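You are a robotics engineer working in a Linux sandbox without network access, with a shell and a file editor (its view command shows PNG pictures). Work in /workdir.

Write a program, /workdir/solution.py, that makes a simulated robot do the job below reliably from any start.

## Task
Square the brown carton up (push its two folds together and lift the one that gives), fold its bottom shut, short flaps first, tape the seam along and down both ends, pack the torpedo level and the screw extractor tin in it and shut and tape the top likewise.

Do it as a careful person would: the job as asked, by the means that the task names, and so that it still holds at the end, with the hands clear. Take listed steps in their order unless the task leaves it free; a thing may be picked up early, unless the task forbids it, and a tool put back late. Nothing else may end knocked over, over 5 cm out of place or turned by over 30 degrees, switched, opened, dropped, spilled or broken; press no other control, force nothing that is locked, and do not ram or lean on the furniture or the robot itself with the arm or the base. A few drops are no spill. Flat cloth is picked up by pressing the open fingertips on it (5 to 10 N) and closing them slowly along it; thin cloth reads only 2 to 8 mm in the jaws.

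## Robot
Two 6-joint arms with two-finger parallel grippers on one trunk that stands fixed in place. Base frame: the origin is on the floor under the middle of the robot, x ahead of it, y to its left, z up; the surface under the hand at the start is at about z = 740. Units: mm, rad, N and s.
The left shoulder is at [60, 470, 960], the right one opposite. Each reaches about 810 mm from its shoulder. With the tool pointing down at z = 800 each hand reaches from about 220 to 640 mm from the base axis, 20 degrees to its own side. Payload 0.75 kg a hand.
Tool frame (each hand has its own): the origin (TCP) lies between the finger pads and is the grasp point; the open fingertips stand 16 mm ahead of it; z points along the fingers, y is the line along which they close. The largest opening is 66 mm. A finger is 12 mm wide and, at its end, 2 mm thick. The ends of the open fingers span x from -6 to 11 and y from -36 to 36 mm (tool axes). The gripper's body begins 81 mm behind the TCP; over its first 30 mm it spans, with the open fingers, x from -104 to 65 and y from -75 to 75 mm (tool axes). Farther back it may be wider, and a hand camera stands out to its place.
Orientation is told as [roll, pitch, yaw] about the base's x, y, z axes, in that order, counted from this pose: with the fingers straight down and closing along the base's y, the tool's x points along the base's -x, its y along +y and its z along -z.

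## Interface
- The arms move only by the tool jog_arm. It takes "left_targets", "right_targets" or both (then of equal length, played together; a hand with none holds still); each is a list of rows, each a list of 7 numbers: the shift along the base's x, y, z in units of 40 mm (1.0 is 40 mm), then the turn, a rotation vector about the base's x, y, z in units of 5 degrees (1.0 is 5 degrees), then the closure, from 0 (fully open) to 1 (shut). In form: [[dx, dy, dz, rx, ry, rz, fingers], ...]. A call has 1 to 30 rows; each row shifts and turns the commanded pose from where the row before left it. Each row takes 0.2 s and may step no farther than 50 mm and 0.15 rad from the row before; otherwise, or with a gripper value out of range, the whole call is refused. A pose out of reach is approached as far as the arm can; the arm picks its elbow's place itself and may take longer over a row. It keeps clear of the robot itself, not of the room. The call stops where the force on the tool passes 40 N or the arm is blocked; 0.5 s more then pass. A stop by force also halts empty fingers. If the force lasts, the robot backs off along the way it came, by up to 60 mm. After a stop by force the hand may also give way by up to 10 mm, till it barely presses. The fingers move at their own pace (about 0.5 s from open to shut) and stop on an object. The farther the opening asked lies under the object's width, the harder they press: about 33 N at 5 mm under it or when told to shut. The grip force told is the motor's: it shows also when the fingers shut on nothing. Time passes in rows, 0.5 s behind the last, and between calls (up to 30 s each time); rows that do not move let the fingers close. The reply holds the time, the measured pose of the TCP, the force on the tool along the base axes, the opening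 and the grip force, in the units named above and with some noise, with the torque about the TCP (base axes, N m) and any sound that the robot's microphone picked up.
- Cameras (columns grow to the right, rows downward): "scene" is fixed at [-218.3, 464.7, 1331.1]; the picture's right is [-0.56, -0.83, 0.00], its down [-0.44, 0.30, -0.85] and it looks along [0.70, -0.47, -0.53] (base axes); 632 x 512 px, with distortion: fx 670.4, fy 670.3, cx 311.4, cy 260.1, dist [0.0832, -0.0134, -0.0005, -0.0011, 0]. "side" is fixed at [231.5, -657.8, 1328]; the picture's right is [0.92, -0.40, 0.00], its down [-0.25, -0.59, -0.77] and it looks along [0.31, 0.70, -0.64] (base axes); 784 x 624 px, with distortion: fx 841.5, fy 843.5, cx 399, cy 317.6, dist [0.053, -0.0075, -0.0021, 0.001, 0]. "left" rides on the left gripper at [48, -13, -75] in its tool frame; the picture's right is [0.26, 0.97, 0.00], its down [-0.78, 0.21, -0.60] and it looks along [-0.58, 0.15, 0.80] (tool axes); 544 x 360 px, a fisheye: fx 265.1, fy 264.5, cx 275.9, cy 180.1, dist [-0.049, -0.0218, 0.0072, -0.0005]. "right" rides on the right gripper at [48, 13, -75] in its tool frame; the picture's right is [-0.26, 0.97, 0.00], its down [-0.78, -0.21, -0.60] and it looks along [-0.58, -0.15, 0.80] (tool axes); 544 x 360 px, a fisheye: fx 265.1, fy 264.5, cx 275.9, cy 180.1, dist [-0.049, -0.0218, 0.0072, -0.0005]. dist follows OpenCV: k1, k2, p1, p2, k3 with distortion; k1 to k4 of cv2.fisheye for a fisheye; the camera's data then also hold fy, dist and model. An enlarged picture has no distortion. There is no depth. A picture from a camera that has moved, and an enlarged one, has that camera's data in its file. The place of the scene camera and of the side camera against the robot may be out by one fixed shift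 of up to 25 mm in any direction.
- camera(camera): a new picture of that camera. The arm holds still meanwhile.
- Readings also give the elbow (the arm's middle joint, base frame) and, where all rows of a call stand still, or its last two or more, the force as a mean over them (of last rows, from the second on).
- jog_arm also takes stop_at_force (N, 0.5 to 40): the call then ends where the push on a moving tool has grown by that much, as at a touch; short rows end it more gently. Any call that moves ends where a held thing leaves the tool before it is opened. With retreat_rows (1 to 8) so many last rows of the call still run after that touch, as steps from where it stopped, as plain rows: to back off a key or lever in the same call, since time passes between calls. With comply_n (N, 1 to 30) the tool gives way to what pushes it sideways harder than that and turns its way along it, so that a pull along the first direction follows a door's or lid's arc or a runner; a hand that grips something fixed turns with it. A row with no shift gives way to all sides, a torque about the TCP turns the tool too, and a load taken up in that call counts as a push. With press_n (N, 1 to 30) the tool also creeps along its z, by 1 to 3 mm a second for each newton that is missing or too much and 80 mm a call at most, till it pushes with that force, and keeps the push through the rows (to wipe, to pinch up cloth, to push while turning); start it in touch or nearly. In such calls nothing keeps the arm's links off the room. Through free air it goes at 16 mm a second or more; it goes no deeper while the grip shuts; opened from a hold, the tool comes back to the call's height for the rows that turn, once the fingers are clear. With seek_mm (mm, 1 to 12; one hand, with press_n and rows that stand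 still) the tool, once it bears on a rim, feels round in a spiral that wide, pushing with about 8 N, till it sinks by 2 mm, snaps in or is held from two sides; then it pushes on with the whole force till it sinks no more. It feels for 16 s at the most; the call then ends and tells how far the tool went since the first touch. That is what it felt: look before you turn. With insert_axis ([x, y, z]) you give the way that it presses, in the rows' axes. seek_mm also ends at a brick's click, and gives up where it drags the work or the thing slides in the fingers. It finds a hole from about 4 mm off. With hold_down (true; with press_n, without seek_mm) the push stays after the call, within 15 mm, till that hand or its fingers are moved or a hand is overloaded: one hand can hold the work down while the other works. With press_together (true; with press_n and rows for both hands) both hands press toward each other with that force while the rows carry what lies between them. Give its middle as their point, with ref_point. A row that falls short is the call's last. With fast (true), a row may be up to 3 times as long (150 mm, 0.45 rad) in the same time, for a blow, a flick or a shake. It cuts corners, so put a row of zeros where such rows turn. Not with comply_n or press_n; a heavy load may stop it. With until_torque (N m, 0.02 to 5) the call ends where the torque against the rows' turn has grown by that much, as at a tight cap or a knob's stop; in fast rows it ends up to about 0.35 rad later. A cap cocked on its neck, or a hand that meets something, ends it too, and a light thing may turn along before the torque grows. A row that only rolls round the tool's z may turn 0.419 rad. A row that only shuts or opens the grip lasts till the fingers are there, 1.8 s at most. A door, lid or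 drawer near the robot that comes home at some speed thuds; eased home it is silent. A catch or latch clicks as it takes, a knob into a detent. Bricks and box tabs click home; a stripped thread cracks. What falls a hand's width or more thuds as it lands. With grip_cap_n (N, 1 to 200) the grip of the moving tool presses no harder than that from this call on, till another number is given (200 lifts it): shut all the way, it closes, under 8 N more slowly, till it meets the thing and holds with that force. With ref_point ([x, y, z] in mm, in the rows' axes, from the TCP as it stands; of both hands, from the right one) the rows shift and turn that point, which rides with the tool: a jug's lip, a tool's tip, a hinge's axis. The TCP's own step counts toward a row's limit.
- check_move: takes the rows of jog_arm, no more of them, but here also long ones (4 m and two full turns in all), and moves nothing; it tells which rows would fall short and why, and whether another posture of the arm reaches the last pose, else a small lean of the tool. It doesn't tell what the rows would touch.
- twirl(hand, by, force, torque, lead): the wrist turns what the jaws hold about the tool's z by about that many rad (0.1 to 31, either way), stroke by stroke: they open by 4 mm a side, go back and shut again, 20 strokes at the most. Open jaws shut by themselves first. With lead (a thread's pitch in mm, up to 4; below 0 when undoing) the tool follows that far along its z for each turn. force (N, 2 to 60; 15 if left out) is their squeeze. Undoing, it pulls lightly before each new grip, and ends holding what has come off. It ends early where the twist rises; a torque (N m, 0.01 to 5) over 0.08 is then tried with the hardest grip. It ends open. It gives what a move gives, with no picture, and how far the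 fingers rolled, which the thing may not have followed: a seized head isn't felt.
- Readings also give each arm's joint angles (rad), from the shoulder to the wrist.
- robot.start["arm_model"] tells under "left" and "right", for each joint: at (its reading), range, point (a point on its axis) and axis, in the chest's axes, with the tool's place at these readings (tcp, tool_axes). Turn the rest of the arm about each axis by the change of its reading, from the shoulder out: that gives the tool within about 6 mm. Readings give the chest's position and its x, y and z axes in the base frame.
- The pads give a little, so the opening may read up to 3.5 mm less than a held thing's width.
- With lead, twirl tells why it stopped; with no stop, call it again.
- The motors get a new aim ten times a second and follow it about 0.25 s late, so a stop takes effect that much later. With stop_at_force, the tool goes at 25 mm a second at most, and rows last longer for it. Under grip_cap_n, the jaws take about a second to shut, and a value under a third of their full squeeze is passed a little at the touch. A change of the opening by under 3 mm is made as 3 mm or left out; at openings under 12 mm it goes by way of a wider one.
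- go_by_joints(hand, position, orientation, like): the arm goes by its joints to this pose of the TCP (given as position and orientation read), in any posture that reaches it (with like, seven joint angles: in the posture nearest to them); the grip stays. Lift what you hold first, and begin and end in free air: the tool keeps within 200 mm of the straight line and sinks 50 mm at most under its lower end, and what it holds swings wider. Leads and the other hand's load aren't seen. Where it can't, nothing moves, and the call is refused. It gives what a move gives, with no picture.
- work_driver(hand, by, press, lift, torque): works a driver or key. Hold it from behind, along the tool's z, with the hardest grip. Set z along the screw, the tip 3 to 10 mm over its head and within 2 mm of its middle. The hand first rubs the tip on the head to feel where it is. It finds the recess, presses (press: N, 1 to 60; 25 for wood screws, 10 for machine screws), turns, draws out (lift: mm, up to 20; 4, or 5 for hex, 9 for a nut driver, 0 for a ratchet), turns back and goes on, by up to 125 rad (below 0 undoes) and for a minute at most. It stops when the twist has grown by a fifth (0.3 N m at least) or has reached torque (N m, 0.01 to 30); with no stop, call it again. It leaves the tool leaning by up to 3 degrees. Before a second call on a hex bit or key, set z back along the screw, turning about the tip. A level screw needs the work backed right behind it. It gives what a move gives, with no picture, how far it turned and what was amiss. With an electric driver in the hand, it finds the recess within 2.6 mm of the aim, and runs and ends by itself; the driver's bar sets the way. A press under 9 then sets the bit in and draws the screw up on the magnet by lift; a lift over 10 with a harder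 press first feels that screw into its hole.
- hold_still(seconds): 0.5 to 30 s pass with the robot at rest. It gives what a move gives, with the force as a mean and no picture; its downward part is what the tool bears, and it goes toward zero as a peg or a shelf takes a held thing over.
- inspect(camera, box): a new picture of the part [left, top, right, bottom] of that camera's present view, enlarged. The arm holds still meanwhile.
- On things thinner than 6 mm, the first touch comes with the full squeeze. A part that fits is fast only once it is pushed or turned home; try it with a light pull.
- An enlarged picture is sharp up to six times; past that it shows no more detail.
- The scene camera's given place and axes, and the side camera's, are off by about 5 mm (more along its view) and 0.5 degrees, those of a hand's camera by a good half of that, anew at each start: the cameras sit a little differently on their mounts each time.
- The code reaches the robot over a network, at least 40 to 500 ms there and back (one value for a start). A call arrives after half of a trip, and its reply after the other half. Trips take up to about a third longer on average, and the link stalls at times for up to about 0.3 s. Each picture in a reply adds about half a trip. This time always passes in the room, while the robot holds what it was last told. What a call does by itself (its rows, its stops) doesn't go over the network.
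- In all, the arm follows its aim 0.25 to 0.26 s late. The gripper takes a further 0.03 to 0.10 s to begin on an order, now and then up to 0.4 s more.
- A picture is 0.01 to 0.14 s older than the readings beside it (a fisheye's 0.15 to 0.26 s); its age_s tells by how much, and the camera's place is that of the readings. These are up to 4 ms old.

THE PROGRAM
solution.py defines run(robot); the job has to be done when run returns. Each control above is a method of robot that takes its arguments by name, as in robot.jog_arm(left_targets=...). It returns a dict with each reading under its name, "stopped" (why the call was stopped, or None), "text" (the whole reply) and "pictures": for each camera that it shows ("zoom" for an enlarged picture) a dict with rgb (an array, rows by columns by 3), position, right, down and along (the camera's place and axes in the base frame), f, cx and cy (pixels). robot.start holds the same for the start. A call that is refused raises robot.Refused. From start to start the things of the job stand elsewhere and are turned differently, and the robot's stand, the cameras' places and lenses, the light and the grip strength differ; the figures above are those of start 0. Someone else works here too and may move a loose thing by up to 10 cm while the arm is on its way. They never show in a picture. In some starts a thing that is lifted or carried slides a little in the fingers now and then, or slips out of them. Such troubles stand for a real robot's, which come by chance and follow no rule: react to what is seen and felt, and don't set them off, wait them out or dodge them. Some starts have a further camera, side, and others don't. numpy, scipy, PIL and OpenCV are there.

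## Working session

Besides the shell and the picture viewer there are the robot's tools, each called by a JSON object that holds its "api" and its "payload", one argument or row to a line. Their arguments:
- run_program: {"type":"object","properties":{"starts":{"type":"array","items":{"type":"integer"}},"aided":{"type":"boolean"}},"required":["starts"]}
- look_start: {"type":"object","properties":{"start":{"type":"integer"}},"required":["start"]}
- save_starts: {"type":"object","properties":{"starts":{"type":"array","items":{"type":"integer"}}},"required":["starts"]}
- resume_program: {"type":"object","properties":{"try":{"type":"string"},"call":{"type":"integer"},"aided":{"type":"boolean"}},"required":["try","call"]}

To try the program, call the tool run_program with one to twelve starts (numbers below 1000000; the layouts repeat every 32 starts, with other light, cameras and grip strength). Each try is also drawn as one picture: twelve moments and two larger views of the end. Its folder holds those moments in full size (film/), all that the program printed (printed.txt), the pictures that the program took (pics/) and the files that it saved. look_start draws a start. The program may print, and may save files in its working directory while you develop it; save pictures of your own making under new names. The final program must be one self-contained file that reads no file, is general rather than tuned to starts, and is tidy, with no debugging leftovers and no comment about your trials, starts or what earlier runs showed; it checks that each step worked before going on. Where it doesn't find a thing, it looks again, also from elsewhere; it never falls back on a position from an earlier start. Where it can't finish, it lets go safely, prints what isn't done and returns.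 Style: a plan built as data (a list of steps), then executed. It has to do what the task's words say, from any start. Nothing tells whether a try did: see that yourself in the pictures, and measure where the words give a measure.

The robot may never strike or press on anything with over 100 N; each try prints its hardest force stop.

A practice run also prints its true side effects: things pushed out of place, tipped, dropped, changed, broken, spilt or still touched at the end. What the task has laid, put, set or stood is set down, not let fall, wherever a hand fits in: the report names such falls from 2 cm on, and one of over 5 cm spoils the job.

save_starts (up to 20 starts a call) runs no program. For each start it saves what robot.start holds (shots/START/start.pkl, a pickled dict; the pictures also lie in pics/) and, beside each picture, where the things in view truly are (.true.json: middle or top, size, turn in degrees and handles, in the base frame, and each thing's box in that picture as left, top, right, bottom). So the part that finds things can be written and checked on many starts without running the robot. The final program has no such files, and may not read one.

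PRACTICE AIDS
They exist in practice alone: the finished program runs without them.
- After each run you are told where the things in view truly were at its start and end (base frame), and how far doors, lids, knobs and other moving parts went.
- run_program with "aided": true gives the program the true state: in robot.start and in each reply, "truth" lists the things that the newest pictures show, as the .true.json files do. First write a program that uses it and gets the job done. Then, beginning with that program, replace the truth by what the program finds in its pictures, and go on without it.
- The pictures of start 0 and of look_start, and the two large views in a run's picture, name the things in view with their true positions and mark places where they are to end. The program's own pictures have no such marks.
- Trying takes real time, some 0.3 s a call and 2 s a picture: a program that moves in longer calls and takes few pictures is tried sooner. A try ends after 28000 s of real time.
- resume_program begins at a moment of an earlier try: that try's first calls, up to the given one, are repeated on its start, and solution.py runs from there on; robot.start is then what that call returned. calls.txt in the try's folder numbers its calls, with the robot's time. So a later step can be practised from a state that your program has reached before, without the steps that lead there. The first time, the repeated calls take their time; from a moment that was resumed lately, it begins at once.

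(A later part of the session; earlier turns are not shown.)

View /tmp/m1.png

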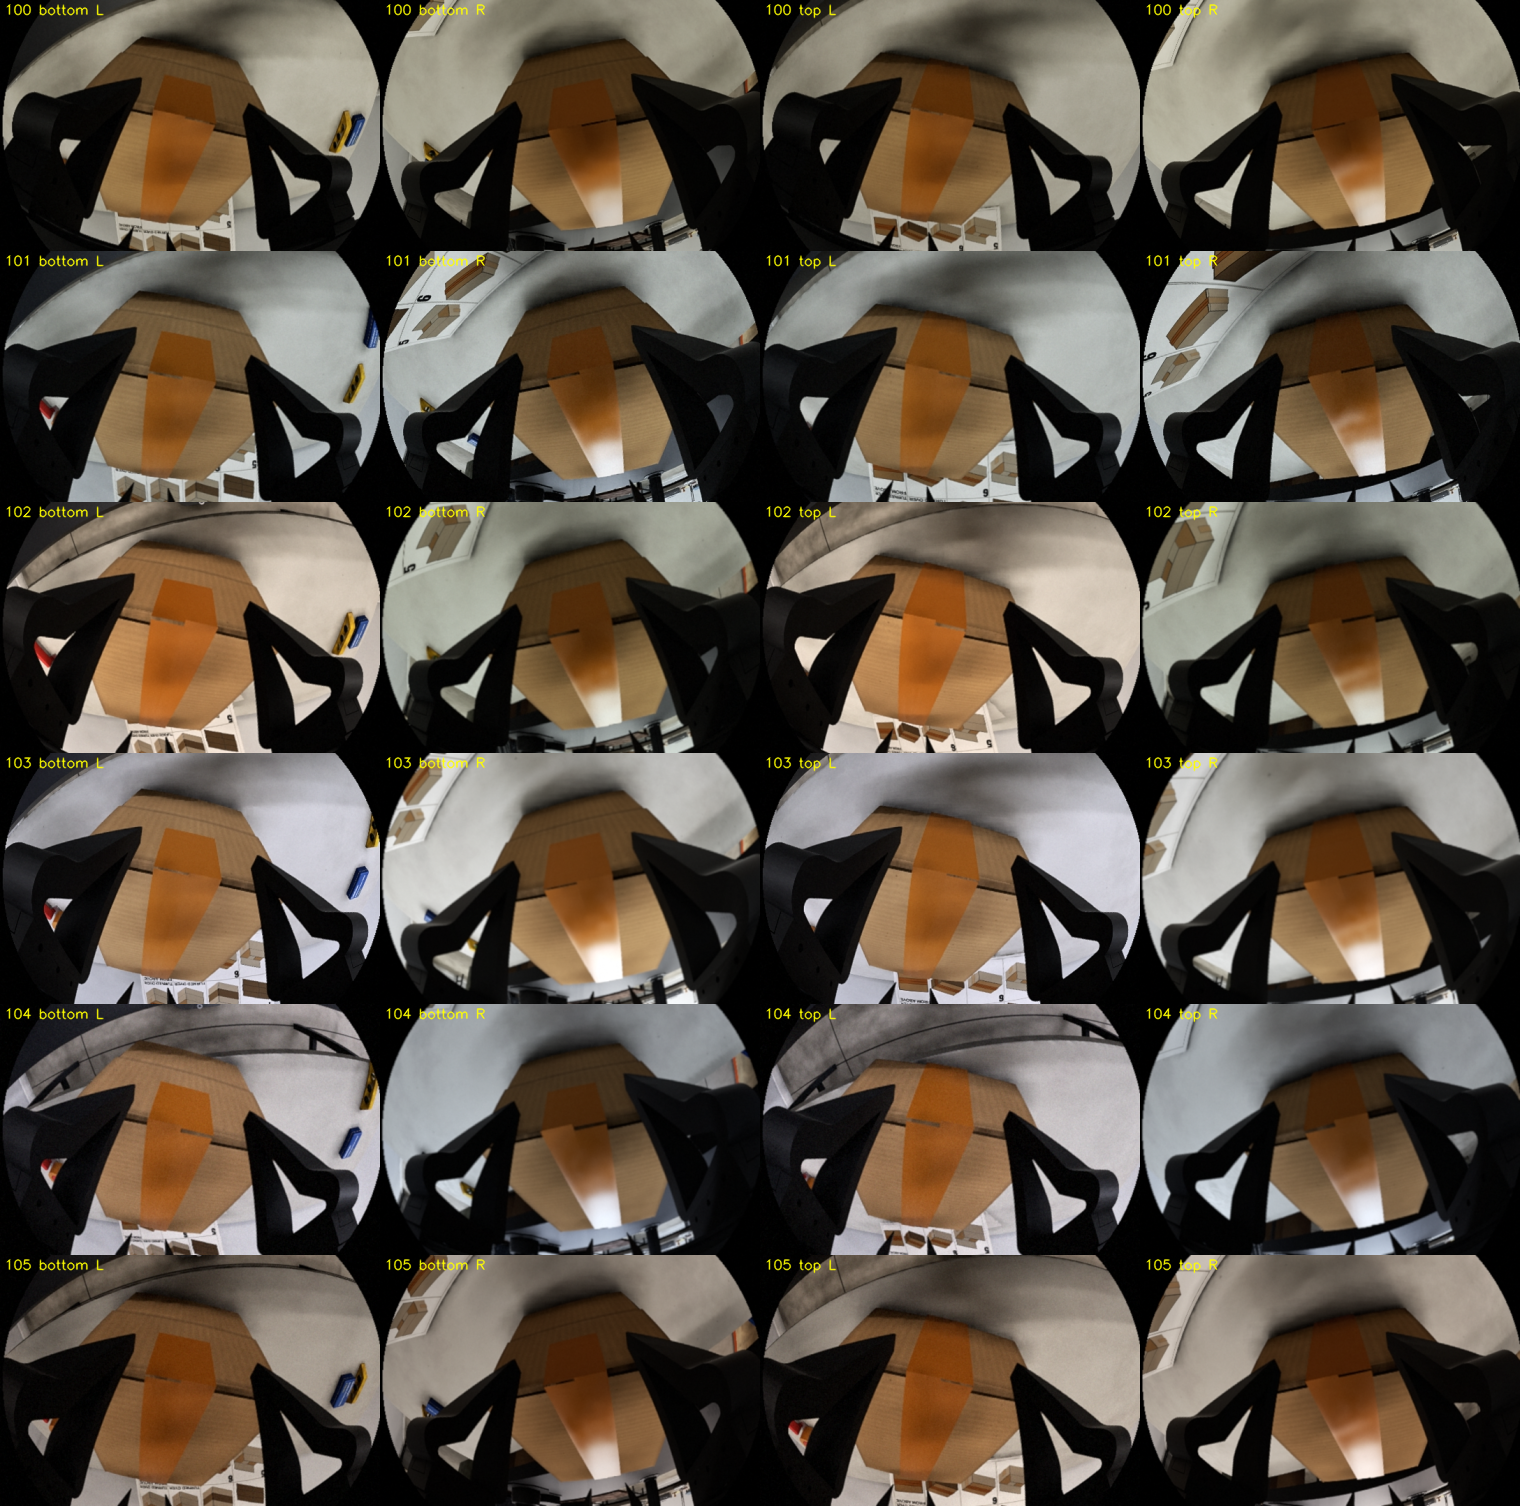

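View /tmp/m2.png

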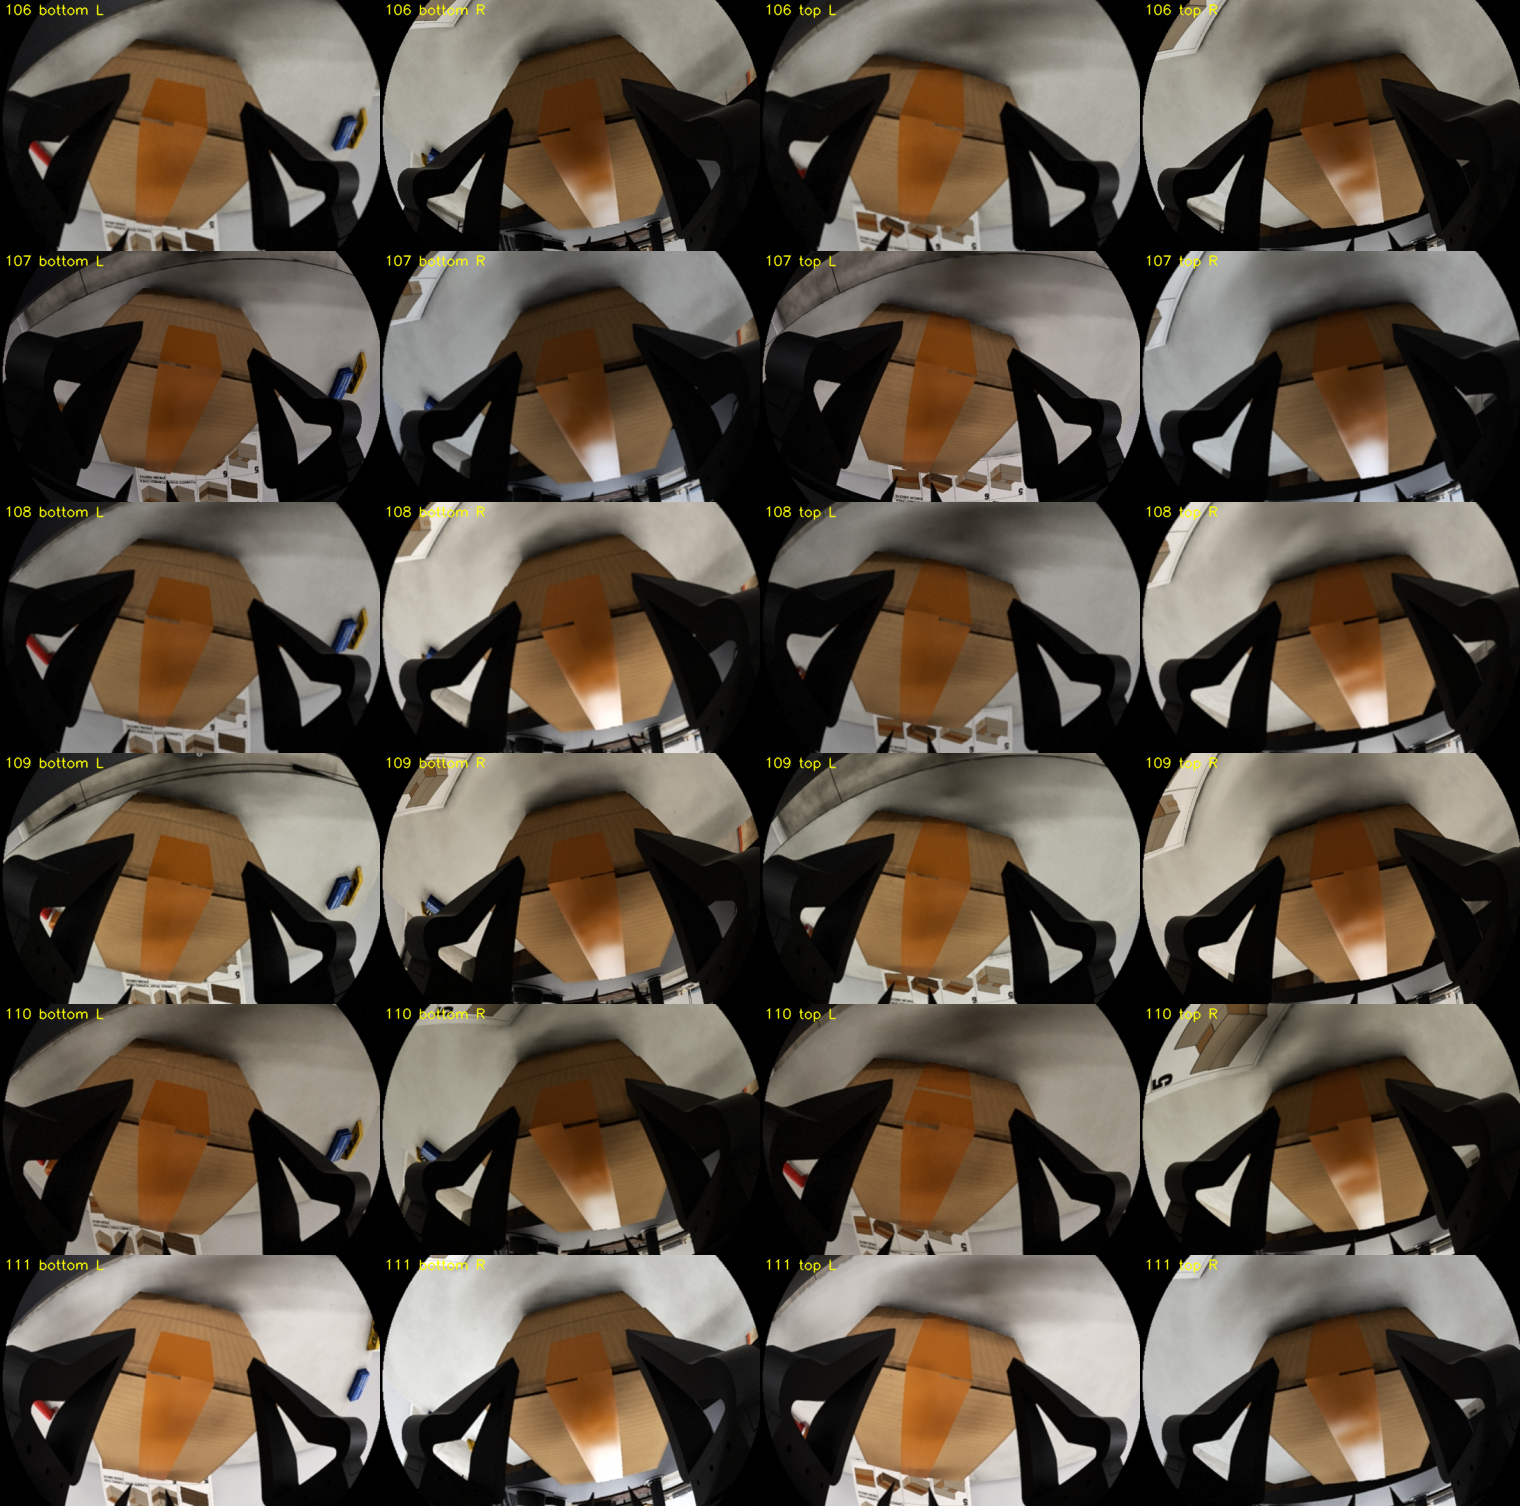

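```bash
cd /workdir; ls runs/094_start104/pics | grep png | tr '\n' ' ' | sed 's/.png//g' | cut -c900-; ls runs/094_start104/film
```

```text
2_right 459_left 460_right 464_right 467_right 476_right 
00_0s.png
01_28s.png
02_75s.png
03_100s.png
04_146s.png
05_189s.png
06_268s.png
07_331s.png
08_465s.png
09_577s.png
10_760s.png
11_826s.png
```

View /workdir/runs/094_start104/film.png

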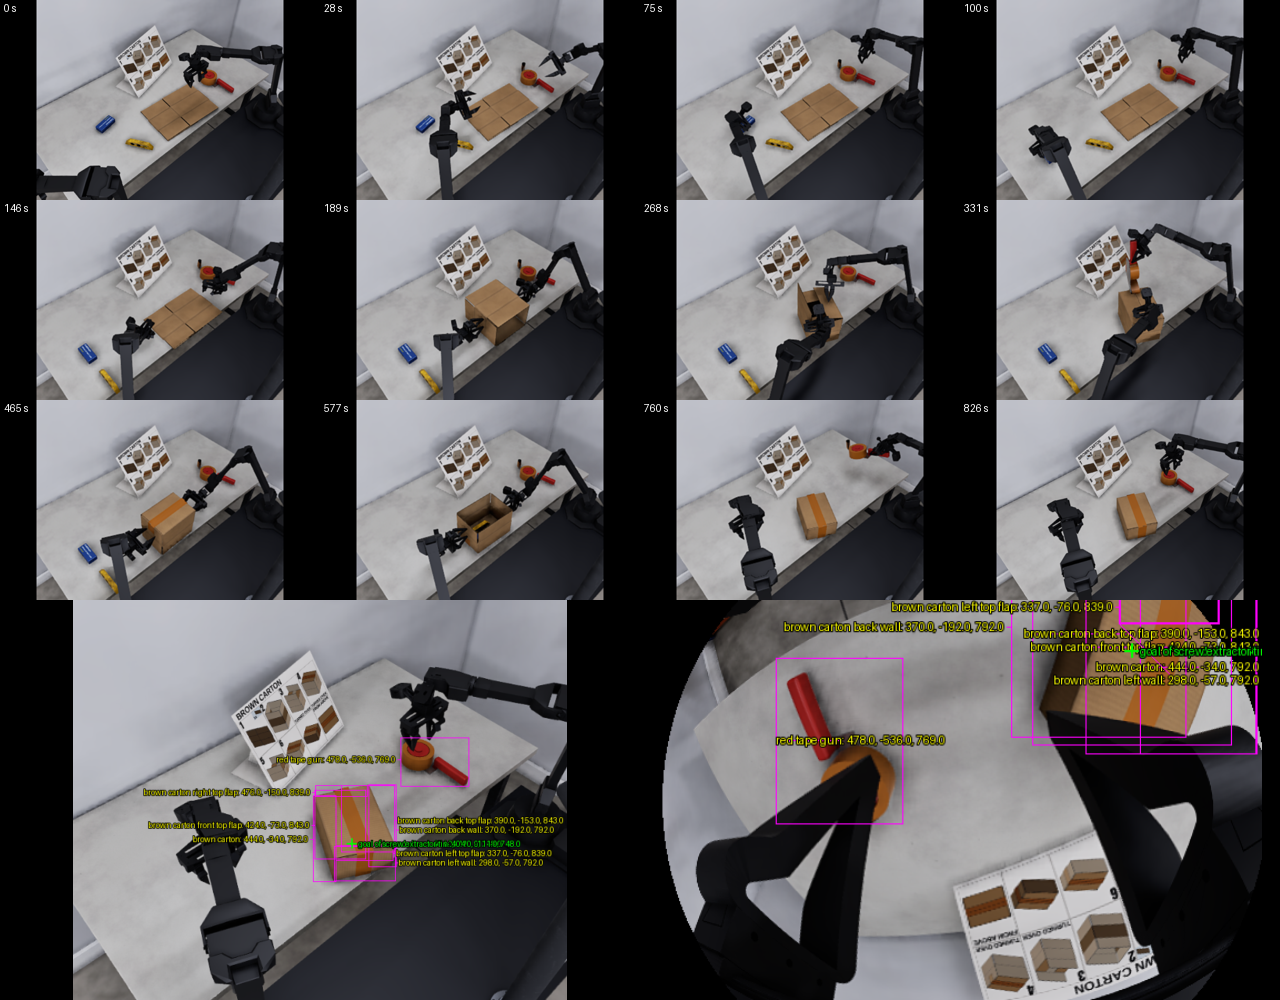

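{"api": "run_program", "payload": {
  "starts": [112,113,114,115,116,117,118,119,120,121,122,123]
}}

```text
start 112: the program ran to its end; ended at 806 s after 446 calls; force stops 0; side effects: none; picture: runs/095_start112/film.png
truly, at the start (base frame, mm): brown carton middle [441.0, -201.0, 742.0], turned -109.0 degrees; torpedo level middle [378.0, 178.0, 759.0], turned 112.0 degrees; brown carton inside top [399.0, -186.0, 828.0], turned -109.0 degrees; screw extractor tin middle [664.0, 112.0, 755.0], turned -4.0 degrees; brown carton left bottom flap middle [367.0, -139.0, 749.0], turned to 0.0 degrees (shut 90.0, open 0.0); brown carton front bottom flap middle [352.0, -171.0, 742.0], turned to 0.0 degrees (shut 90.0, open 0.0); brown carton left wall middle [453.0, -168.0, 749.0], turned to 2.0 degrees (shut 90.0, open 0.0); brown carton back bottom flap middle [297.0, -331.0, 752.0], turned to 0.0 degrees (shut 90.0, open 0.0); brown carton back wall middle [386.0, -362.0, 752.0], turned to 178.0 degrees (shut 90.0, open 0.0); brown carton left top flap middle [538.0, -197.0, 749.0], turned to 0.0 degrees (shut 90.0, open 0.0); brown carton front top flap middle [530.0, -231.0, 742.0], turned to 0.0 degrees (shut 90.0, open 0.0); brown carton back top flap middle [475.0, -392.0, 752.0], turned to 0.0 degrees (shut 90.0, open 0.0); leaflet middle [706.0, -253.0, 873.0], turned -103.0 degrees
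truly, at the end (base frame, mm): brown carton middle [442.0, -32.0, 792.0], turned -25.0 degrees; torpedo level middle [403.0, -79.0, 766.0], turned 154.0 degrees; brown carton inside top [405.0, -110.0, 748.0], turned -25.0 degrees; screw extractor tin middle [371.0, -134.0, 761.0], turned -24.0 degrees; brown carton back top flap middle [384.0, -149.0, 843.0], turned to 90.1 degrees (shut 90.0, open 0.0); brown carton back wall middle [366.0, -188.0, 792.0], turned to 89.2 degrees (shut 90.0, open 0.0); brown carton right top flap middle [475.0, -143.0, 839.0], turned to 90.0 degrees (shut 90.0, open 0.0); brown carton left top flap middle [333.0, -77.0, 839.0], turned to 90.0 degrees (shut 90.0, open 0.0); brown carton front top flap middle [424.0, -71.0, 843.0], turned to 90.3 degrees (shut 90.0, open 0.0); brown carton back bottom flap middle [384.0, -149.0, 742.0], turned to 90.0 degrees (shut 90.0, open 0.0); brown carton left wall middle [294.0, -58.0, 792.0], turned to 90.8 degrees (shut 90.0, open 0.0); brown carton left bottom flap middle [333.0, -77.0, 745.0], turned to 89.8 degrees (shut 90.0, open 0.0); brown carton front bottom flap middle [424.0, -71.0, 742.0], turned to 90.0 degrees (shut 90.0, open 0.0); leaflet middle [714.0, -248.0, 873.0], turned -101.0 degrees; red tape gun middle [451.0, -638.0, 769.0], turned 24.0 degrees
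truly, parts that move: brown carton left bottom flap turns from 90 (shut) to 0 (open) degrees: 0 at the start, 0 to 130 on the way, 89.8 at the end; brown carton front bottom flap turns from 90 (shut) to 0 (open) degrees: 0 at the start, 0 to 90.3 on the way, 90 at the end; brown carton left wall turns from 90 (shut) to 0 (open) degrees: 2 at the start, 2 to 135 on the way, 90.8 at the end; brown carton back bottom flap turns from 90 (shut) to 0 (open) degrees: 0 at the start, 0 to 90.3 on the way, 90 at the end; brown carton back wall turns from 90 (shut) to 0 (open) degrees: 178 at the start, 45 to 178 on the way, 89.2 at the end; brown carton left top flap turns from 90 (shut) to 0 (open) degrees: 0 at the start, 0 to 128.4 on the way, 90 at the end; brown carton front top flap turns from 90 (shut) to 0 (open) degrees: 0 at the start, -1.5 to 90.3 on the way, 90.3 at the end; brown carton back top flap turns from 90 (shut) to 0 (open) degrees: 0 at the start, -1.8 to 90.3 on the way, 90.1 at the end
Trouble in the step 'put the tin and the level aside': stopped in row 6 (left hand): the held thing left the tool; the commanded pose is now the measured one
The carton is packed and taped shut.

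start 113: the program ran to its end; ended at 1121 s after 524 calls; force stops 0; side effects: none; picture: runs/095_start113/film.png
truly, at the start (base frame, mm): brown carton middle [424.0, -177.0, 742.0], turned -106.0 degrees; torpedo level middle [433.0, 144.0, 759.0], turned -107.0 degrees; brown carton inside top [381.0, -165.0, 828.0], turned -106.0 degrees; screw extractor tin middle [291.0, 65.0, 755.0], turned 74.0 degrees; brown carton back wall middle [378.0, -340.0, 752.0], turned to 178.0 degrees (shut 90.0, open 0.0); brown carton back top flap middle [468.0, -366.0, 752.0], turned to 0.0 degrees (shut 90.0, open 0.0); brown carton right wall middle [368.0, -374.0, 745.0], turned to 2.0 degrees (shut 90.0, open 0.0); brown carton front top flap middle [514.0, -203.0, 742.0], turned to 0.0 degrees (shut 90.0, open 0.0); brown carton right top flap middle [455.0, -399.0, 745.0], turned to -0.0 degrees (shut 90.0, open 0.0); brown carton left wall middle [434.0, -143.0, 749.0], turned to 2.0 degrees (shut 90.0, open 0.0); brown carton left top flap middle [520.0, -168.0, 749.0], turned to 0.0 degrees (shut 90.0, open 0.0); brown carton back bottom flap middle [287.0, -315.0, 752.0], turned to 0.0 degrees (shut 90.0, open 0.0); brown carton front bottom flap middle [334.0, -151.0, 742.0], turned to 0.0 degrees (shut 90.0, open 0.0); brown carton right bottom flap middle [282.0, -350.0, 745.0], turned to -0.0 degrees (shut 90.0, open 0.0); brown carton left bottom flap middle [347.0, -119.0, 749.0], turned to 0.0 degrees (shut 90.0, open 0.0); leaflet middle [752.0, -205.0, 873.0], turned -95.0 degrees
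truly, at the end (base frame, mm): brown carton middle [447.0, -28.0, 792.0], turned -25.0 degrees; torpedo level middle [416.0, -79.0, 766.0], turned -24.0 degrees; brown carton inside top [410.0, -107.0, 748.0], turned -25.0 degrees; screw extractor tin middle [380.0, -133.0, 761.0], turned -25.0 degrees; brown carton back top flap middle [395.0, -148.0, 843.0], turned to 90.0 degrees (shut 90.0, open 0.0); brown carton back wall middle [377.0, -187.0, 792.0], turned to 91.5 degrees (shut 90.0, open 0.0); brown carton right top flap middle [482.0, -142.0, 839.0], turned to 90.1 degrees (shut 90.0, open 0.0); brown carton left top flap middle [341.0, -73.0, 839.0], turned to 90.0 degrees (shut 90.0, open 0.0); brown carton front top flap middle [428.0, -67.0, 843.0], turned to 90.3 degrees (shut 90.0, open 0.0); brown carton right wall middle [522.0, -160.0, 792.0], turned to 88.5 degrees (shut 90.0, open 0.0); brown carton back bottom flap middle [395.0, -148.0, 742.0], turned to 90.0 degrees (shut 90.0, open 0.0); red tape gun middle [412.0, -575.0, 769.0], turned 1.0 degrees; brown carton left wall middle [301.0, -56.0, 792.0], turned to 88.5 degrees (shut 90.0, open 0.0); brown carton left bottom flap middle [341.0, -73.0, 745.0], turned to 89.8 degrees (shut 90.0, open 0.0); brown carton front bottom flap middle [428.0, -67.0, 742.0], turned to 90.0 degrees (shut 90.0, open 0.0); leaflet middle [752.0, -205.0, 873.0], turned -95.0 degrees
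truly, parts that move: brown carton back wall turns from 90 (shut) to 0 (open) degrees: 178 at the start, 45 to 178 on the way, 91.5 at the end; brown carton back top flap turns from 90 (shut) to 0 (open) degrees: 0 at the start, -1.3 to 90.3 on the way, 90 at the end; brown carton right wall turns from 90 (shut) to 0 (open) degrees: 2 at the start, 2 to 135 on the way, 88.5 at the end; brown carton front top flap turns from 90 (shut) to 0 (open) degrees: 0 at the start, -1.1 to 90.3 on the way, 90.3 at the end; brown carton right top flap turns from 90 (shut) to 0 (open) degrees: -0 at the start, -0 to 162.5 on the way, 90.1 at the end; brown carton left wall turns from 90 (shut) to 0 (open) degrees: 2 at the start, 2 to 135 on the way, 88.5 at the end; brown carton left top flap turns from 90 (shut) to 0 (open) degrees: 0 at the start, 0 to 122.2 on the way, 90 at the end; brown carton back bottom flap turns from 90 (shut) to 0 (open) degrees: 0 at the start, 0 to 90.3 on the way, 90 at the end
Trouble in the step 'look the top's tape over': the check shows that it has not worked
Trouble in the step 'take the tape gun for the top': stopped in row 7 (right hand): the held thing left the tool; the commanded pose is now the measured one
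The carton is packed and taped shut.

start 114: the program ran to its end; ended at 907 s after 431 calls; force stops 0; side effects: none; picture: runs/095_start114/film.png
truly, at the start (base frame, mm): brown carton middle [429.0, -217.0, 742.0], turned -88.0 degrees; torpedo level middle [480.0, 122.0, 759.0], turned 180.0 degrees; brown carton inside top [384.0, -219.0, 828.0], turned -88.0 degrees; screw extractor tin middle [451.0, -19.0, 755.0], turned 116.0 degrees; brown carton back wall middle [436.0, -387.0, 752.0], turned to 178.0 degrees (shut 90.0, open 0.0); brown carton back bottom flap middle [342.0, -391.0, 752.0], turned to 0.0 degrees (shut 90.0, open 0.0); brown carton right wall middle [438.0, -422.0, 745.0], turned to 2.0 degrees (shut 90.0, open 0.0); brown carton right bottom flap middle [348.0, -426.0, 745.0], turned to -0.0 degrees (shut 90.0, open 0.0); brown carton back top flap middle [530.0, -383.0, 752.0], turned to 0.0 degrees (shut 90.0, open 0.0); brown carton right top flap middle [527.0, -418.0, 745.0], turned to -0.0 degrees (shut 90.0, open 0.0); brown carton front bottom flap middle [335.0, -221.0, 742.0], turned to 0.0 degrees (shut 90.0, open 0.0); brown carton left wall middle [428.0, -182.0, 749.0], turned to 2.0 degrees (shut 90.0, open 0.0); brown carton front top flap middle [523.0, -213.0, 742.0], turned to 0.0 degrees (shut 90.0, open 0.0); brown carton left bottom flap middle [338.0, -186.0, 749.0], turned to 0.0 degrees (shut 90.0, open 0.0); red tape gun middle [514.0, -613.0, 769.0], turned 5.0 degrees; brown carton left top flap middle [517.0, -178.0, 749.0], turned to 0.0 degrees (shut 90.0, open 0.0)
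truly, at the end (base frame, mm): brown carton middle [450.0, -34.0, 792.0], turned -26.0 degrees; torpedo level middle [416.0, -82.0, 766.0], turned 154.0 degrees; brown carton inside top [412.0, -112.0, 748.0], turned -26.0 degrees; screw extractor tin middle [388.0, -138.0, 762.0], turned 154.0 degrees; brown carton back top flap middle [398.0, -154.0, 843.0], turned to 90.1 degrees (shut 90.0, open 0.0); brown carton back wall middle [379.0, -193.0, 792.0], turned to 92.2 degrees (shut 90.0, open 0.0); brown carton right top flap middle [485.0, -150.0, 839.0], turned to 90.1 degrees (shut 90.0, open 0.0); brown carton left top flap middle [345.0, -77.0, 839.0], turned to 90.0 degrees (shut 90.0, open 0.0); brown carton front top flap middle [431.0, -73.0, 843.0], turned to 90.3 degrees (shut 90.0, open 0.0); brown carton right wall middle [524.0, -167.0, 792.0], turned to 87.8 degrees (shut 90.0, open 0.0); brown carton back bottom flap middle [398.0, -154.0, 742.0], turned to 90.0 degrees (shut 90.0, open 0.0); brown carton left wall middle [305.0, -60.0, 792.0], turned to 87.8 degrees (shut 90.0, open 0.0); brown carton left bottom flap middle [345.0, -77.0, 745.0], turned to 89.8 degrees (shut 90.0, open 0.0); brown carton front bottom flap middle [431.0, -73.0, 742.0], turned to 90.0 degrees (shut 90.0, open 0.0); red tape gun middle [508.0, -615.0, 769.0], turned 5.0 degrees
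truly, parts that move: brown carton back wall turns from 90 (shut) to 0 (open) degrees: 178 at the start, 45 to 178 on the way, 92.2 at the end; brown carton back bottom flap turns from 90 (shut) to 0 (open) degrees: 0 at the start, 0 to 90.3 on the way, 90 at the end; brown carton right wall turns from 90 (shut) to 0 (open) degrees: 2 at the start, 2 to 135 on the way, 87.8 at the end; brown carton right bottom flap turns from 90 (shut) to 0 (open) degrees: -0 at the start, -0 to 160 on the way, 89.8 at the end; brown carton back top flap turns from 90 (shut) to 0 (open) degrees: 0 at the start, -2.3 to 90.3 on the way, 90.1 at the end; brown carton right top flap turns from 90 (shut) to 0 (open) degrees: -0 at the start, -0 to 162.4 on the way, 90.1 at the end; brown carton front bottom flap turns from 90 (shut) to 0 (open) degrees: 0 at the start, 0 to 90.3 on the way, 90 at the end; brown carton left wall turns from 90 (shut) to 0 (open) degrees: 2 at the start, 2 to 135 on the way, 87.8 at the end
The carton is packed and taped shut.

start 115: the program ran to its end; ended at 825 s after 411 calls; force stops 0; side effects: none; picture: runs/095_start115/film.png
truly, at the start (base frame, mm): brown carton middle [356.0, -142.0, 742.0], turned -91.0 degrees; torpedo level middle [343.0, 150.0, 759.0], turned -143.0 degrees; brown carton inside top [311.0, -141.0, 828.0], turned -91.0 degrees; screw extractor tin middle [520.0, 143.0, 755.0], turned -100.0 degrees; brown carton left wall middle [357.0, -106.0, 749.0], turned to 2.0 degrees (shut 90.0, open 0.0); brown carton front top flap middle [450.0, -143.0, 742.0], turned to 0.0 degrees (shut 90.0, open 0.0); brown carton left top flap middle [447.0, -108.0, 749.0], turned to 0.0 degrees (shut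 90.0, open 0.0); brown carton back wall middle [353.0, -311.0, 752.0], turned to 178.0 degrees (shut 90.0, open 0.0); brown carton left bottom flap middle [267.0, -105.0, 749.0], turned to 0.0 degrees (shut 90.0, open 0.0); brown carton front bottom flap middle [262.0, -140.0, 742.0], turned to 0.0 degrees (shut 90.0, open 0.0); brown carton back top flap middle [447.0, -313.0, 752.0], turned to 0.0 degrees (shut 90.0, open 0.0); brown carton back bottom flap middle [259.0, -310.0, 752.0], turned to 0.0 degrees (shut 90.0, open 0.0); leaflet middle [717.0, -166.0, 873.0], turned -95.0 degrees
truly, at the end (base frame, mm): brown carton middle [447.0, -34.0, 792.0], turned -26.0 degrees; torpedo level middle [407.0, -80.0, 766.0], turned 155.0 degrees; brown carton inside top [410.0, -112.0, 748.0], turned -26.0 degrees; screw extractor tin middle [376.0, -135.0, 762.0], turned 154.0 degrees; brown carton back top flap middle [387.0, -150.0, 843.0], turned to 90.0 degrees (shut 90.0, open 0.0); brown carton back wall middle [369.0, -189.0, 792.0], turned to 88.9 degrees (shut 90.0, open 0.0); brown carton right top flap middle [479.0, -145.0, 839.0], turned to 90.0 degrees (shut 90.0, open 0.0); brown carton left top flap middle [337.0, -78.0, 839.0], turned to 90.0 degrees (shut 90.0, open 0.0); brown carton front top flap middle [429.0, -73.0, 843.0], turned to 90.3 degrees (shut 90.0, open 0.0); brown carton right wall middle [518.0, -164.0, 792.0], turned to 91.1 degrees (shut 90.0, open 0.0); brown carton back bottom flap middle [387.0, -150.0, 742.0], turned to 90.0 degrees (shut 90.0, open 0.0); brown carton left wall middle [298.0, -58.0, 792.0], turned to 91.1 degrees (shut 90.0, open 0.0); red tape gun middle [520.0, -537.0, 769.0], turned -9.0 degrees; brown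 carton left bottom flap middle [337.0, -78.0, 745.0], turned to 89.8 degrees (shut 90.0, open 0.0); brown carton front bottom flap middle [429.0, -73.0, 742.0], turned to 90.0 degrees (shut 90.0, open 0.0); leaflet middle [717.0, -166.0, 873.0], turned -95.0 degrees
truly, parts that move: brown carton left wall turns from 90 (shut) to 0 (open) degrees: 2 at the start, 2 to 135 on the way, 91.1 at the end; brown carton front top flap turns from 90 (shut) to 0 (open) degrees: 0 at the start, -1.3 to 90.3 on the way, 90.3 at the end; brown carton left top flap turns from 90 (shut) to 0 (open) degrees: 0 at the start, 0 to 128.4 on the way, 90 at the end; brown carton back wall turns from 90 (shut) to 0 (open) degrees: 178 at the start, 45 to 178 on the way, 88.9 at the end; brown carton left bottom flap turns from 90 (shut) to 0 (open) degrees: 0 at the start, 0 to 131.7 on the way, 89.8 at the end; brown carton front bottom flap turns from 90 (shut) to 0 (open) degrees: 0 at the start, 0 to 90.4 on the way, 90 at the end; brown carton back top flap turns from 90 (shut) to 0 (open) degrees: 0 at the start, -2.3 to 90.3 on the way, 90 at the end; brown carton back bottom flap turns from 90 (shut) to 0 (open) degrees: 0 at the start, 0 to 90.3 on the way, 90 at the end
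The carton is packed and taped shut.

start 116: the program ran to its end; ended at 960 s after 449 calls; force stops 0; side effects: none; picture: runs/095_start116/film.png
truly, at the start (base frame, mm): brown carton middle [431.0, -89.0, 742.0], turned -100.0 degrees; torpedo level middle [472.0, 152.0, 759.0], turned -78.0 degrees; brown carton inside top [387.0, -81.0, 828.0], turned -100.0 degrees; screw extractor tin middle [599.0, 135.0, 755.0], turned 101.0 degrees; brown carton back wall middle [400.0, -256.0, 752.0], turned to 178.0 degrees (shut 90.0, open 0.0); brown carton back bottom flap middle [308.0, -240.0, 752.0], turned to 0.0 degrees (shut 90.0, open 0.0); brown carton right wall middle [394.0, -291.0, 745.0], turned to 2.0 degrees (shut 90.0, open 0.0); brown carton right bottom flap middle [306.0, -275.0, 745.0], turned to -0.0 degrees (shut 90.0, open 0.0); brown carton back top flap middle [493.0, -273.0, 752.0], turned to 0.0 degrees (shut 90.0, open 0.0); brown carton front bottom flap middle [338.0, -72.0, 742.0], turned to 0.0 degrees (shut 90.0, open 0.0); brown carton left wall middle [437.0, -55.0, 749.0], turned to 2.0 degrees (shut 90.0, open 0.0); brown carton left bottom flap middle [349.0, -39.0, 749.0], turned to 0.0 degrees (shut 90.0, open 0.0); brown carton right top flap middle [483.0, -307.0, 745.0], turned to -0.0 degrees (shut 90.0, open 0.0); brown carton front top flap middle [523.0, -106.0, 742.0], turned to 0.0 degrees (shut 90.0, open 0.0); brown carton left top flap middle [526.0, -71.0, 749.0], turned to 0.0 degrees (shut 90.0, open 0.0); red tape gun middle [464.0, -513.0, 769.0], turned 5.0 degrees
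truly, at the end (base frame, mm): brown carton middle [452.0, -29.0, 792.0], turned -26.0 degrees; torpedo level middle [410.0, -70.0, 758.0], turned -26.0 degrees; brown carton inside top [414.0, -107.0, 748.0], turned -26.0 degrees; screw extractor tin middle [379.0, -130.0, 761.0], turned 153.0 degrees; brown carton back top flap middle [392.0, -145.0, 843.0], turned to 90.1 degrees (shut 90.0, open 0.0); brown carton back wall middle [373.0, -183.0, 792.0], turned to 88.9 degrees (shut 90.0, open 0.0); brown carton right top flap middle [483.0, -140.0, 839.0], turned to 90.1 degrees (shut 90.0, open 0.0); brown carton left top flap middle [341.0, -72.0, 839.0], turned to 90.0 degrees (shut 90.0, open 0.0); brown carton front top flap middle [433.0, -68.0, 843.0], turned to 90.3 degrees (shut 90.0, open 0.0); brown carton right wall middle [522.0, -160.0, 792.0], turned to 91.1 degrees (shut 90.0, open 0.0); red tape gun middle [460.0, -514.0, 769.0], turned 5.0 degrees; brown carton back bottom flap middle [392.0, -145.0, 742.0], turned to 90.0 degrees (shut 90.0, open 0.0); brown carton right bottom flap middle [483.0, -140.0, 745.0], turned to 89.8 degrees (shut 90.0, open 0.0); brown carton left wall middle [303.0, -53.0, 792.0], turned to 91.1 degrees (shut 90.0, open 0.0); brown carton left bottom flap middle [341.0, -72.0, 745.0], turned to 89.7 degrees (shut 90.0, open 0.0); brown carton front bottom flap middle [433.0, -68.0, 742.0], turned to 90.0 degrees (shut 90.0, open 0.0)
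truly, parts that move: brown carton back wall turns from 90 (shut) to 0 (open) degrees: 178 at the start, 45 to 178 on the way, 88.9 at the end; brown carton back bottom flap turns from 90 (shut) to 0 (open) degrees: 0 at the start, 0 to 90.3 on the way, 90 at the end; brown carton right wall turns from 90 (shut) to 0 (open) degrees: 2 at the start, 2 to 135 on the way, 91.1 at the end; brown carton right bottom flap turns from 90 (shut) to 0 (open) degrees: -0 at the start, -0 to 168.2 on the way, 89.8 at the end; brown carton back top flap turns from 90 (shut) to 0 (open) degrees: 0 at the start, -1.5 to 90.3 on the way, 90.1 at the end; brown carton front bottom flap turns from 90 (shut) to 0 (open) degrees: 0 at the start, 0 to 90.3 on the way, 90 at the end; brown carton left wall turns from 90 (shut) to 0 (open) degrees: 2 at the start, 2 to 135 on the way, 91.1 at the end; brown carton left bottom flap turns from 90 (shut) to 0 (open) degrees: 0 at the start, 0 to 126.1 on the way, 89.7 at the end
Trouble in the step 'pack the level': stopped in row 6 (left hand): the held thing left the tool; the commanded pose is now the measured one
The carton is packed and taped shut.

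start 117: the program ran to its end; ended at 901 s after 434 calls; force stops 0; side effects: none; picture: runs/095_start117/film.png
truly, at the start (base frame, mm): torpedo level middle [442.0, 96.0, 759.0], turned -139.0 degrees; brown carton inside top [433.0, -177.0, 828.0], turned -71.0 degrees; screw extractor tin middle [603.0, 137.0, 755.0], turned -19.0 degrees; brown carton back bottom flap middle [442.0, -354.0, 752.0], turned to 0.0 degrees (shut 90.0, open 0.0); brown carton back wall middle [531.0, -323.0, 752.0], turned to 178.0 degrees (shut 90.0, open 0.0); brown carton right bottom flap middle [457.0, -386.0, 745.0], turned to -0.0 degrees (shut 90.0, open 0.0); brown carton right wall middle [542.0, -357.0, 745.0], turned to 2.0 degrees (shut 90.0, open 0.0); brown carton front bottom flap middle [387.0, -193.0, 742.0], turned to 0.0 degrees (shut 90.0, open 0.0); brown carton left bottom flap middle [379.0, -159.0, 749.0], turned to 0.0 degrees (shut 90.0, open 0.0); brown carton left wall middle [464.0, -129.0, 749.0], turned to 2.0 degrees (shut 90.0, open 0.0); brown carton back top flap middle [619.0, -293.0, 752.0], turned to 0.0 degrees (shut 90.0, open 0.0); brown carton right top flap middle [627.0, -327.0, 745.0], turned to -0.0 degrees (shut 90.0, open 0.0); brown carton front top flap middle [564.0, -132.0, 742.0], turned to 0.0 degrees (shut 90.0, open 0.0); brown carton left top flap middle [549.0, -100.0, 749.0], turned to 0.0 degrees (shut 90.0, open 0.0); red tape gun middle [629.0, -528.0, 769.0], turned -2.0 degrees; leaflet middle [811.0, -227.0, 873.0], turned -86.0 degrees
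truly, at the end (base frame, mm): brown carton middle [453.0, -37.0, 792.0], turned -27.0 degrees; torpedo level middle [418.0, -88.0, 766.0], turned 152.0 degrees; brown carton inside top [414.0, -115.0, 748.0], turned -27.0 degrees; screw extractor tin middle [386.0, -140.0, 762.0], turned -26.0 degrees; brown carton back top flap middle [400.0, -156.0, 843.0], turned to 90.1 degrees (shut 90.0, open 0.0); brown carton back wall middle [380.0, -195.0, 792.0], turned to 92.2 degrees (shut 90.0, open 0.0); brown carton right top flap middle [486.0, -153.0, 839.0], turned to 90.1 degrees (shut 90.0, open 0.0); brown carton left top flap middle [347.0, -79.0, 839.0], turned to 90.0 degrees (shut 90.0, open 0.0); brown carton front top flap middle [433.0, -76.0, 843.0], turned to 90.3 degrees (shut 90.0, open 0.0); brown carton right wall middle [525.0, -171.0, 792.0], turned to 87.8 degrees (shut 90.0, open 0.0); brown carton back bottom flap middle [400.0, -156.0, 742.0], turned to 90.0 degrees (shut 90.0, open 0.0); brown carton right bottom flap middle [486.0, -153.0, 745.0], turned to 89.8 degrees (shut 90.0, open 0.0); brown carton left wall middle [308.0, -61.0, 792.0], turned to 87.8 degrees (shut 90.0, open 0.0); brown carton left bottom flap middle [347.0, -79.0, 745.0], turned to 89.8 degrees (shut 90.0, open 0.0); brown carton front bottom flap middle [433.0, -76.0, 742.0], turned to 90.0 degrees (shut 90.0, open 0.0); red tape gun middle [621.0, -527.0, 769.0], turned -3.0 degrees
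truly, parts that move: brown carton back bottom flap turns from 90 (shut) to 0 (open) degrees: 0 at the start, -1.3 to 90.3 on the way, 90 at the end; brown carton back wall turns from 90 (shut) to 0 (open) degrees: 178 at the start, 45 to 178 on the way, 92.2 at the end; brown carton right bottom flap turns from 90 (shut) to 0 (open) degrees: -0 at the start, -0 to 162.3 on the way, 89.8 at the end; brown carton right wall turns from 90 (shut) to 0 (open) degrees: 2 at the start, 2 to 135 on the way, 87.8 at the end; brown carton front bottom flap turns from 90 (shut) to 0 (open) degrees: 0 at the start, -0.5 to 90.3 on the way, 90 at the end; brown carton left bottom flap turns from 90 (shut) to 0 (open) degrees: 0 at the start, 0 to 131.3 on the way, 89.8 at the end; brown carton left wall turns from 90 (shut) to 0 (open) degrees: 2 at the start, 2 to 135 on the way, 87.8 at the end; brown carton back top flap turns from 90 (shut) to 0 (open) degrees: 0 at the start, -3 to 90.3 on the way, 90.1 at the end
The carton is packed and taped shut.

start 118: the program ran to its end; ended at 966 s after 427 calls; force stops 0; side effects: none; picture: runs/095_start118/film.png
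truly, at the start (base frame, mm): brown carton middle [460.0, -168.0, 742.0], turned -88.0 degrees; torpedo level middle [379.0, 9.0, 759.0], turned -163.0 degrees; brown carton inside top [416.0, -169.0, 828.0], turned -88.0 degrees; screw extractor tin middle [427.0, 105.0, 755.0], turned -178.0 degrees; brown carton back bottom flap middle [372.0, -340.0, 752.0], turned to 0.0 degrees (shut 90.0, open 0.0); brown carton front bottom flap middle [367.0, -170.0, 742.0], turned to 0.0 degrees (shut 90.0, open 0.0); brown carton left bottom flap middle [369.0, -135.0, 749.0], turned to 0.0 degrees (shut 90.0, open 0.0); brown carton back wall middle [465.0, -337.0, 752.0], turned to 178.0 degrees (shut 90.0, open 0.0); brown carton left wall middle [459.0, -132.0, 749.0], turned to 2.0 degrees (shut 90.0, open 0.0); brown carton right bottom flap middle [376.0, -375.0, 745.0], turned to -0.0 degrees (shut 90.0, open 0.0); brown carton right wall middle [466.0, -373.0, 745.0], turned to 2.0 degrees (shut 90.0, open 0.0); brown carton back top flap middle [559.0, -335.0, 752.0], turned to 0.0 degrees (shut 90.0, open 0.0); brown carton front top flap middle [554.0, -165.0, 742.0], turned to 0.0 degrees (shut 90.0, open 0.0); brown carton left top flap middle [549.0, -130.0, 749.0], turned to 0.0 degrees (shut 90.0, open 0.0); brown carton right top flap middle [556.0, -370.0, 745.0], turned to -0.0 degrees (shut 90.0, open 0.0)
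truly, at the end (base frame, mm): brown carton middle [447.0, -35.0, 792.0], turned -25.0 degrees; torpedo level middle [408.0, -83.0, 766.0], turned 154.0 degrees; brown carton inside top [410.0, -114.0, 748.0], turned -25.0 degrees; screw extractor tin middle [376.0, -138.0, 761.0], turned 154.0 degrees; brown carton back top flap middle [389.0, -152.0, 843.0], turned to 90.0 degrees (shut 90.0, open 0.0); brown carton back wall middle [371.0, -191.0, 792.0], turned to 89.3 degrees (shut 90.0, open 0.0); brown carton right top flap middle [480.0, -146.0, 839.0], turned to 90.1 degrees (shut 90.0, open 0.0); brown carton left top flap middle [337.0, -80.0, 839.0], turned to 90.0 degrees (shut 90.0, open 0.0); brown carton front top flap middle [428.0, -74.0, 843.0], turned to 90.3 degrees (shut 90.0, open 0.0); brown carton right wall middle [519.0, -166.0, 792.0], turned to 90.7 degrees (shut 90.0, open 0.0); brown carton back bottom flap middle [389.0, -152.0, 742.0], turned to 90.0 degrees (shut 90.0, open 0.0); brown carton right bottom flap middle [480.0, -146.0, 745.0], turned to 89.8 degrees (shut 90.0, open 0.0); brown carton left wall middle [299.0, -61.0, 792.0], turned to 90.7 degrees (shut 90.0, open 0.0); brown carton left bottom flap middle [337.0, -80.0, 745.0], turned to 89.7 degrees (shut 90.0, open 0.0); brown carton front bottom flap middle [428.0, -74.0, 742.0], turned to 90.0 degrees (shut 90.0, open 0.0)
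truly, parts that move: brown carton back bottom flap turns from 90 (shut) to 0 (open) degrees: 0 at the start, 0 to 90.3 on the way, 90 at the end; brown carton front bottom flap turns from 90 (shut) to 0 (open) degrees: 0 at the start, 0 to 90.3 on the way, 90 at the end; brown carton left bottom flap turns from 90 (shut) to 0 (open) degrees: 0 at the start, 0 to 134.2 on the way, 89.7 at the end; brown carton back wall turns from 90 (shut) to 0 (open) degrees: 178 at the start, 45 to 178 on the way, 89.3 at the end; brown carton left wall turns from 90 (shut) to 0 (open) degrees: 2 at the start, 2 to 135 on the way, 90.7 at the end; brown carton right bottom flap turns from 90 (shut) to 0 (open) degrees: -0 at the start, -0 to 160.5 on the way, 89.8 at the end; brown carton right wall turns from 90 (shut) to 0 (open) degrees: 2 at the start, 2 to 135 on the way, 90.7 at the end; brown carton back top flap turns from 90 (shut) to 0 (open) degrees: 0 at the start, -1.3 to 90.3 on the way, 90 at the end
The carton is packed and taped shut.

start 119: the program ran to its end; ended at 842 s after 435 calls; force stops 0; side effects: none; picture: runs/095_start119/film.png
truly, at the start (base frame, mm): brown carton middle [470.0, -65.0, 742.0], turned -90.0 degrees; torpedo level middle [383.0, 206.0, 759.0], turned -122.0 degrees; brown carton inside top [425.0, -65.0, 828.0], turned -90.0 degrees; screw extractor tin middle [679.0, 181.0, 755.0], turned -157.0 degrees; brown carton back bottom flap middle [376.0, -235.0, 752.0], turned to 0.0 degrees (shut 90.0, open 0.0); brown carton front bottom flap middle [376.0, -65.0, 742.0], turned to 0.0 degrees (shut 90.0, open 0.0); brown carton left bottom flap middle [380.0, -30.0, 749.0], turned to 0.0 degrees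 (shut 90.0, open 0.0); brown carton right bottom flap middle [380.0, -270.0, 745.0], turned to -0.0 degrees (shut 90.0, open 0.0); brown carton back wall middle [470.0, -235.0, 752.0], turned to 178.0 degrees (shut 90.0, open 0.0); brown carton left wall middle [470.0, -30.0, 749.0], turned to 2.0 degrees (shut 90.0, open 0.0); brown carton right wall middle [470.0, -270.0, 745.0], turned to 2.0 degrees (shut 90.0, open 0.0); brown carton back top flap middle [564.0, -235.0, 752.0], turned to 0.0 degrees (shut 90.0, open 0.0); brown carton front top flap middle [564.0, -65.0, 742.0], turned to 0.0 degrees (shut 90.0, open 0.0); brown carton left top flap middle [560.0, -30.0, 749.0], turned to 0.0 degrees (shut 90.0, open 0.0); brown carton right top flap middle [560.0, -270.0, 745.0], turned to -0.0 degrees (shut 90.0, open 0.0)
truly, at the end (base frame, mm): brown carton middle [451.0, -33.0, 792.0], turned -26.0 degrees; torpedo level middle [414.0, -80.0, 766.0], turned 152.0 degrees; brown carton inside top [413.0, -111.0, 748.0], turned -26.0 degrees; screw extractor tin middle [382.0, -132.0, 761.0], turned 155.0 degrees; brown carton back top flap middle [396.0, -151.0, 843.0], turned to 90.1 degrees (shut 90.0, open 0.0); brown carton back wall middle [378.0, -190.0, 792.0], turned to 90.7 degrees (shut 90.0, open 0.0); brown carton right top flap middle [485.0, -146.0, 839.0], turned to 90.0 degrees (shut 90.0, open 0.0); brown carton left top flap middle [343.0, -77.0, 839.0], turned to 90.0 degrees (shut 90.0, open 0.0); brown carton front top flap middle [432.0, -71.0, 843.0], turned to 90.3 degrees (shut 90.0, open 0.0); brown carton right wall middle [524.0, -164.0, 792.0], turned to 89.3 degrees (shut 90.0, open 0.0); brown carton back bottom flap middle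 [396.0, -151.0, 742.0], turned to 90.0 degrees (shut 90.0, open 0.0); red tape gun middle [513.0, -513.0, 769.0], turned 5.0 degrees; brown carton right bottom flap middle [485.0, -146.0, 745.0], turned to 89.8 degrees (shut 90.0, open 0.0); brown carton left wall middle [304.0, -59.0, 792.0], turned to 89.3 degrees (shut 90.0, open 0.0); brown carton left bottom flap middle [343.0, -77.0, 745.0], turned to 89.7 degrees (shut 90.0, open 0.0); brown carton front bottom flap middle [432.0, -71.0, 742.0], turned to 90.0 degrees (shut 90.0, open 0.0)
truly, parts that move: brown carton back bottom flap turns from 90 (shut) to 0 (open) degrees: 0 at the start, -1.3 to 90.3 on the way, 90 at the end; brown carton front bottom flap turns from 90 (shut) to 0 (open) degrees: 0 at the start, 0 to 90.3 on the way, 90 at the end; brown carton left bottom flap turns from 90 (shut) to 0 (open) degrees: 0 at the start, 0 to 132.1 on the way, 89.7 at the end; brown carton right bottom flap turns from 90 (shut) to 0 (open) degrees: -0 at the start, -0 to 158.8 on the way, 89.8 at the end; brown carton back wall turns from 90 (shut) to 0 (open) degrees: 178 at the start, 45 to 178 on the way, 90.7 at the end; brown carton left wall turns from 90 (shut) to 0 (open) degrees: 2 at the start, 2 to 135 on the way, 89.3 at the end; brown carton right wall turns from 90 (shut) to 0 (open) degrees: 2 at the start, 2 to 135 on the way, 89.3 at the end; brown carton back top flap turns from 90 (shut) to 0 (open) degrees: 0 at the start, -1.3 to 90.3 on the way, 90.1 at the end
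The carton is packed and taped shut.

start 120: the program ran to its end; ended at 805 s after 415 calls; force stops 0; side effects: none; picture: runs/095_start120/film.png
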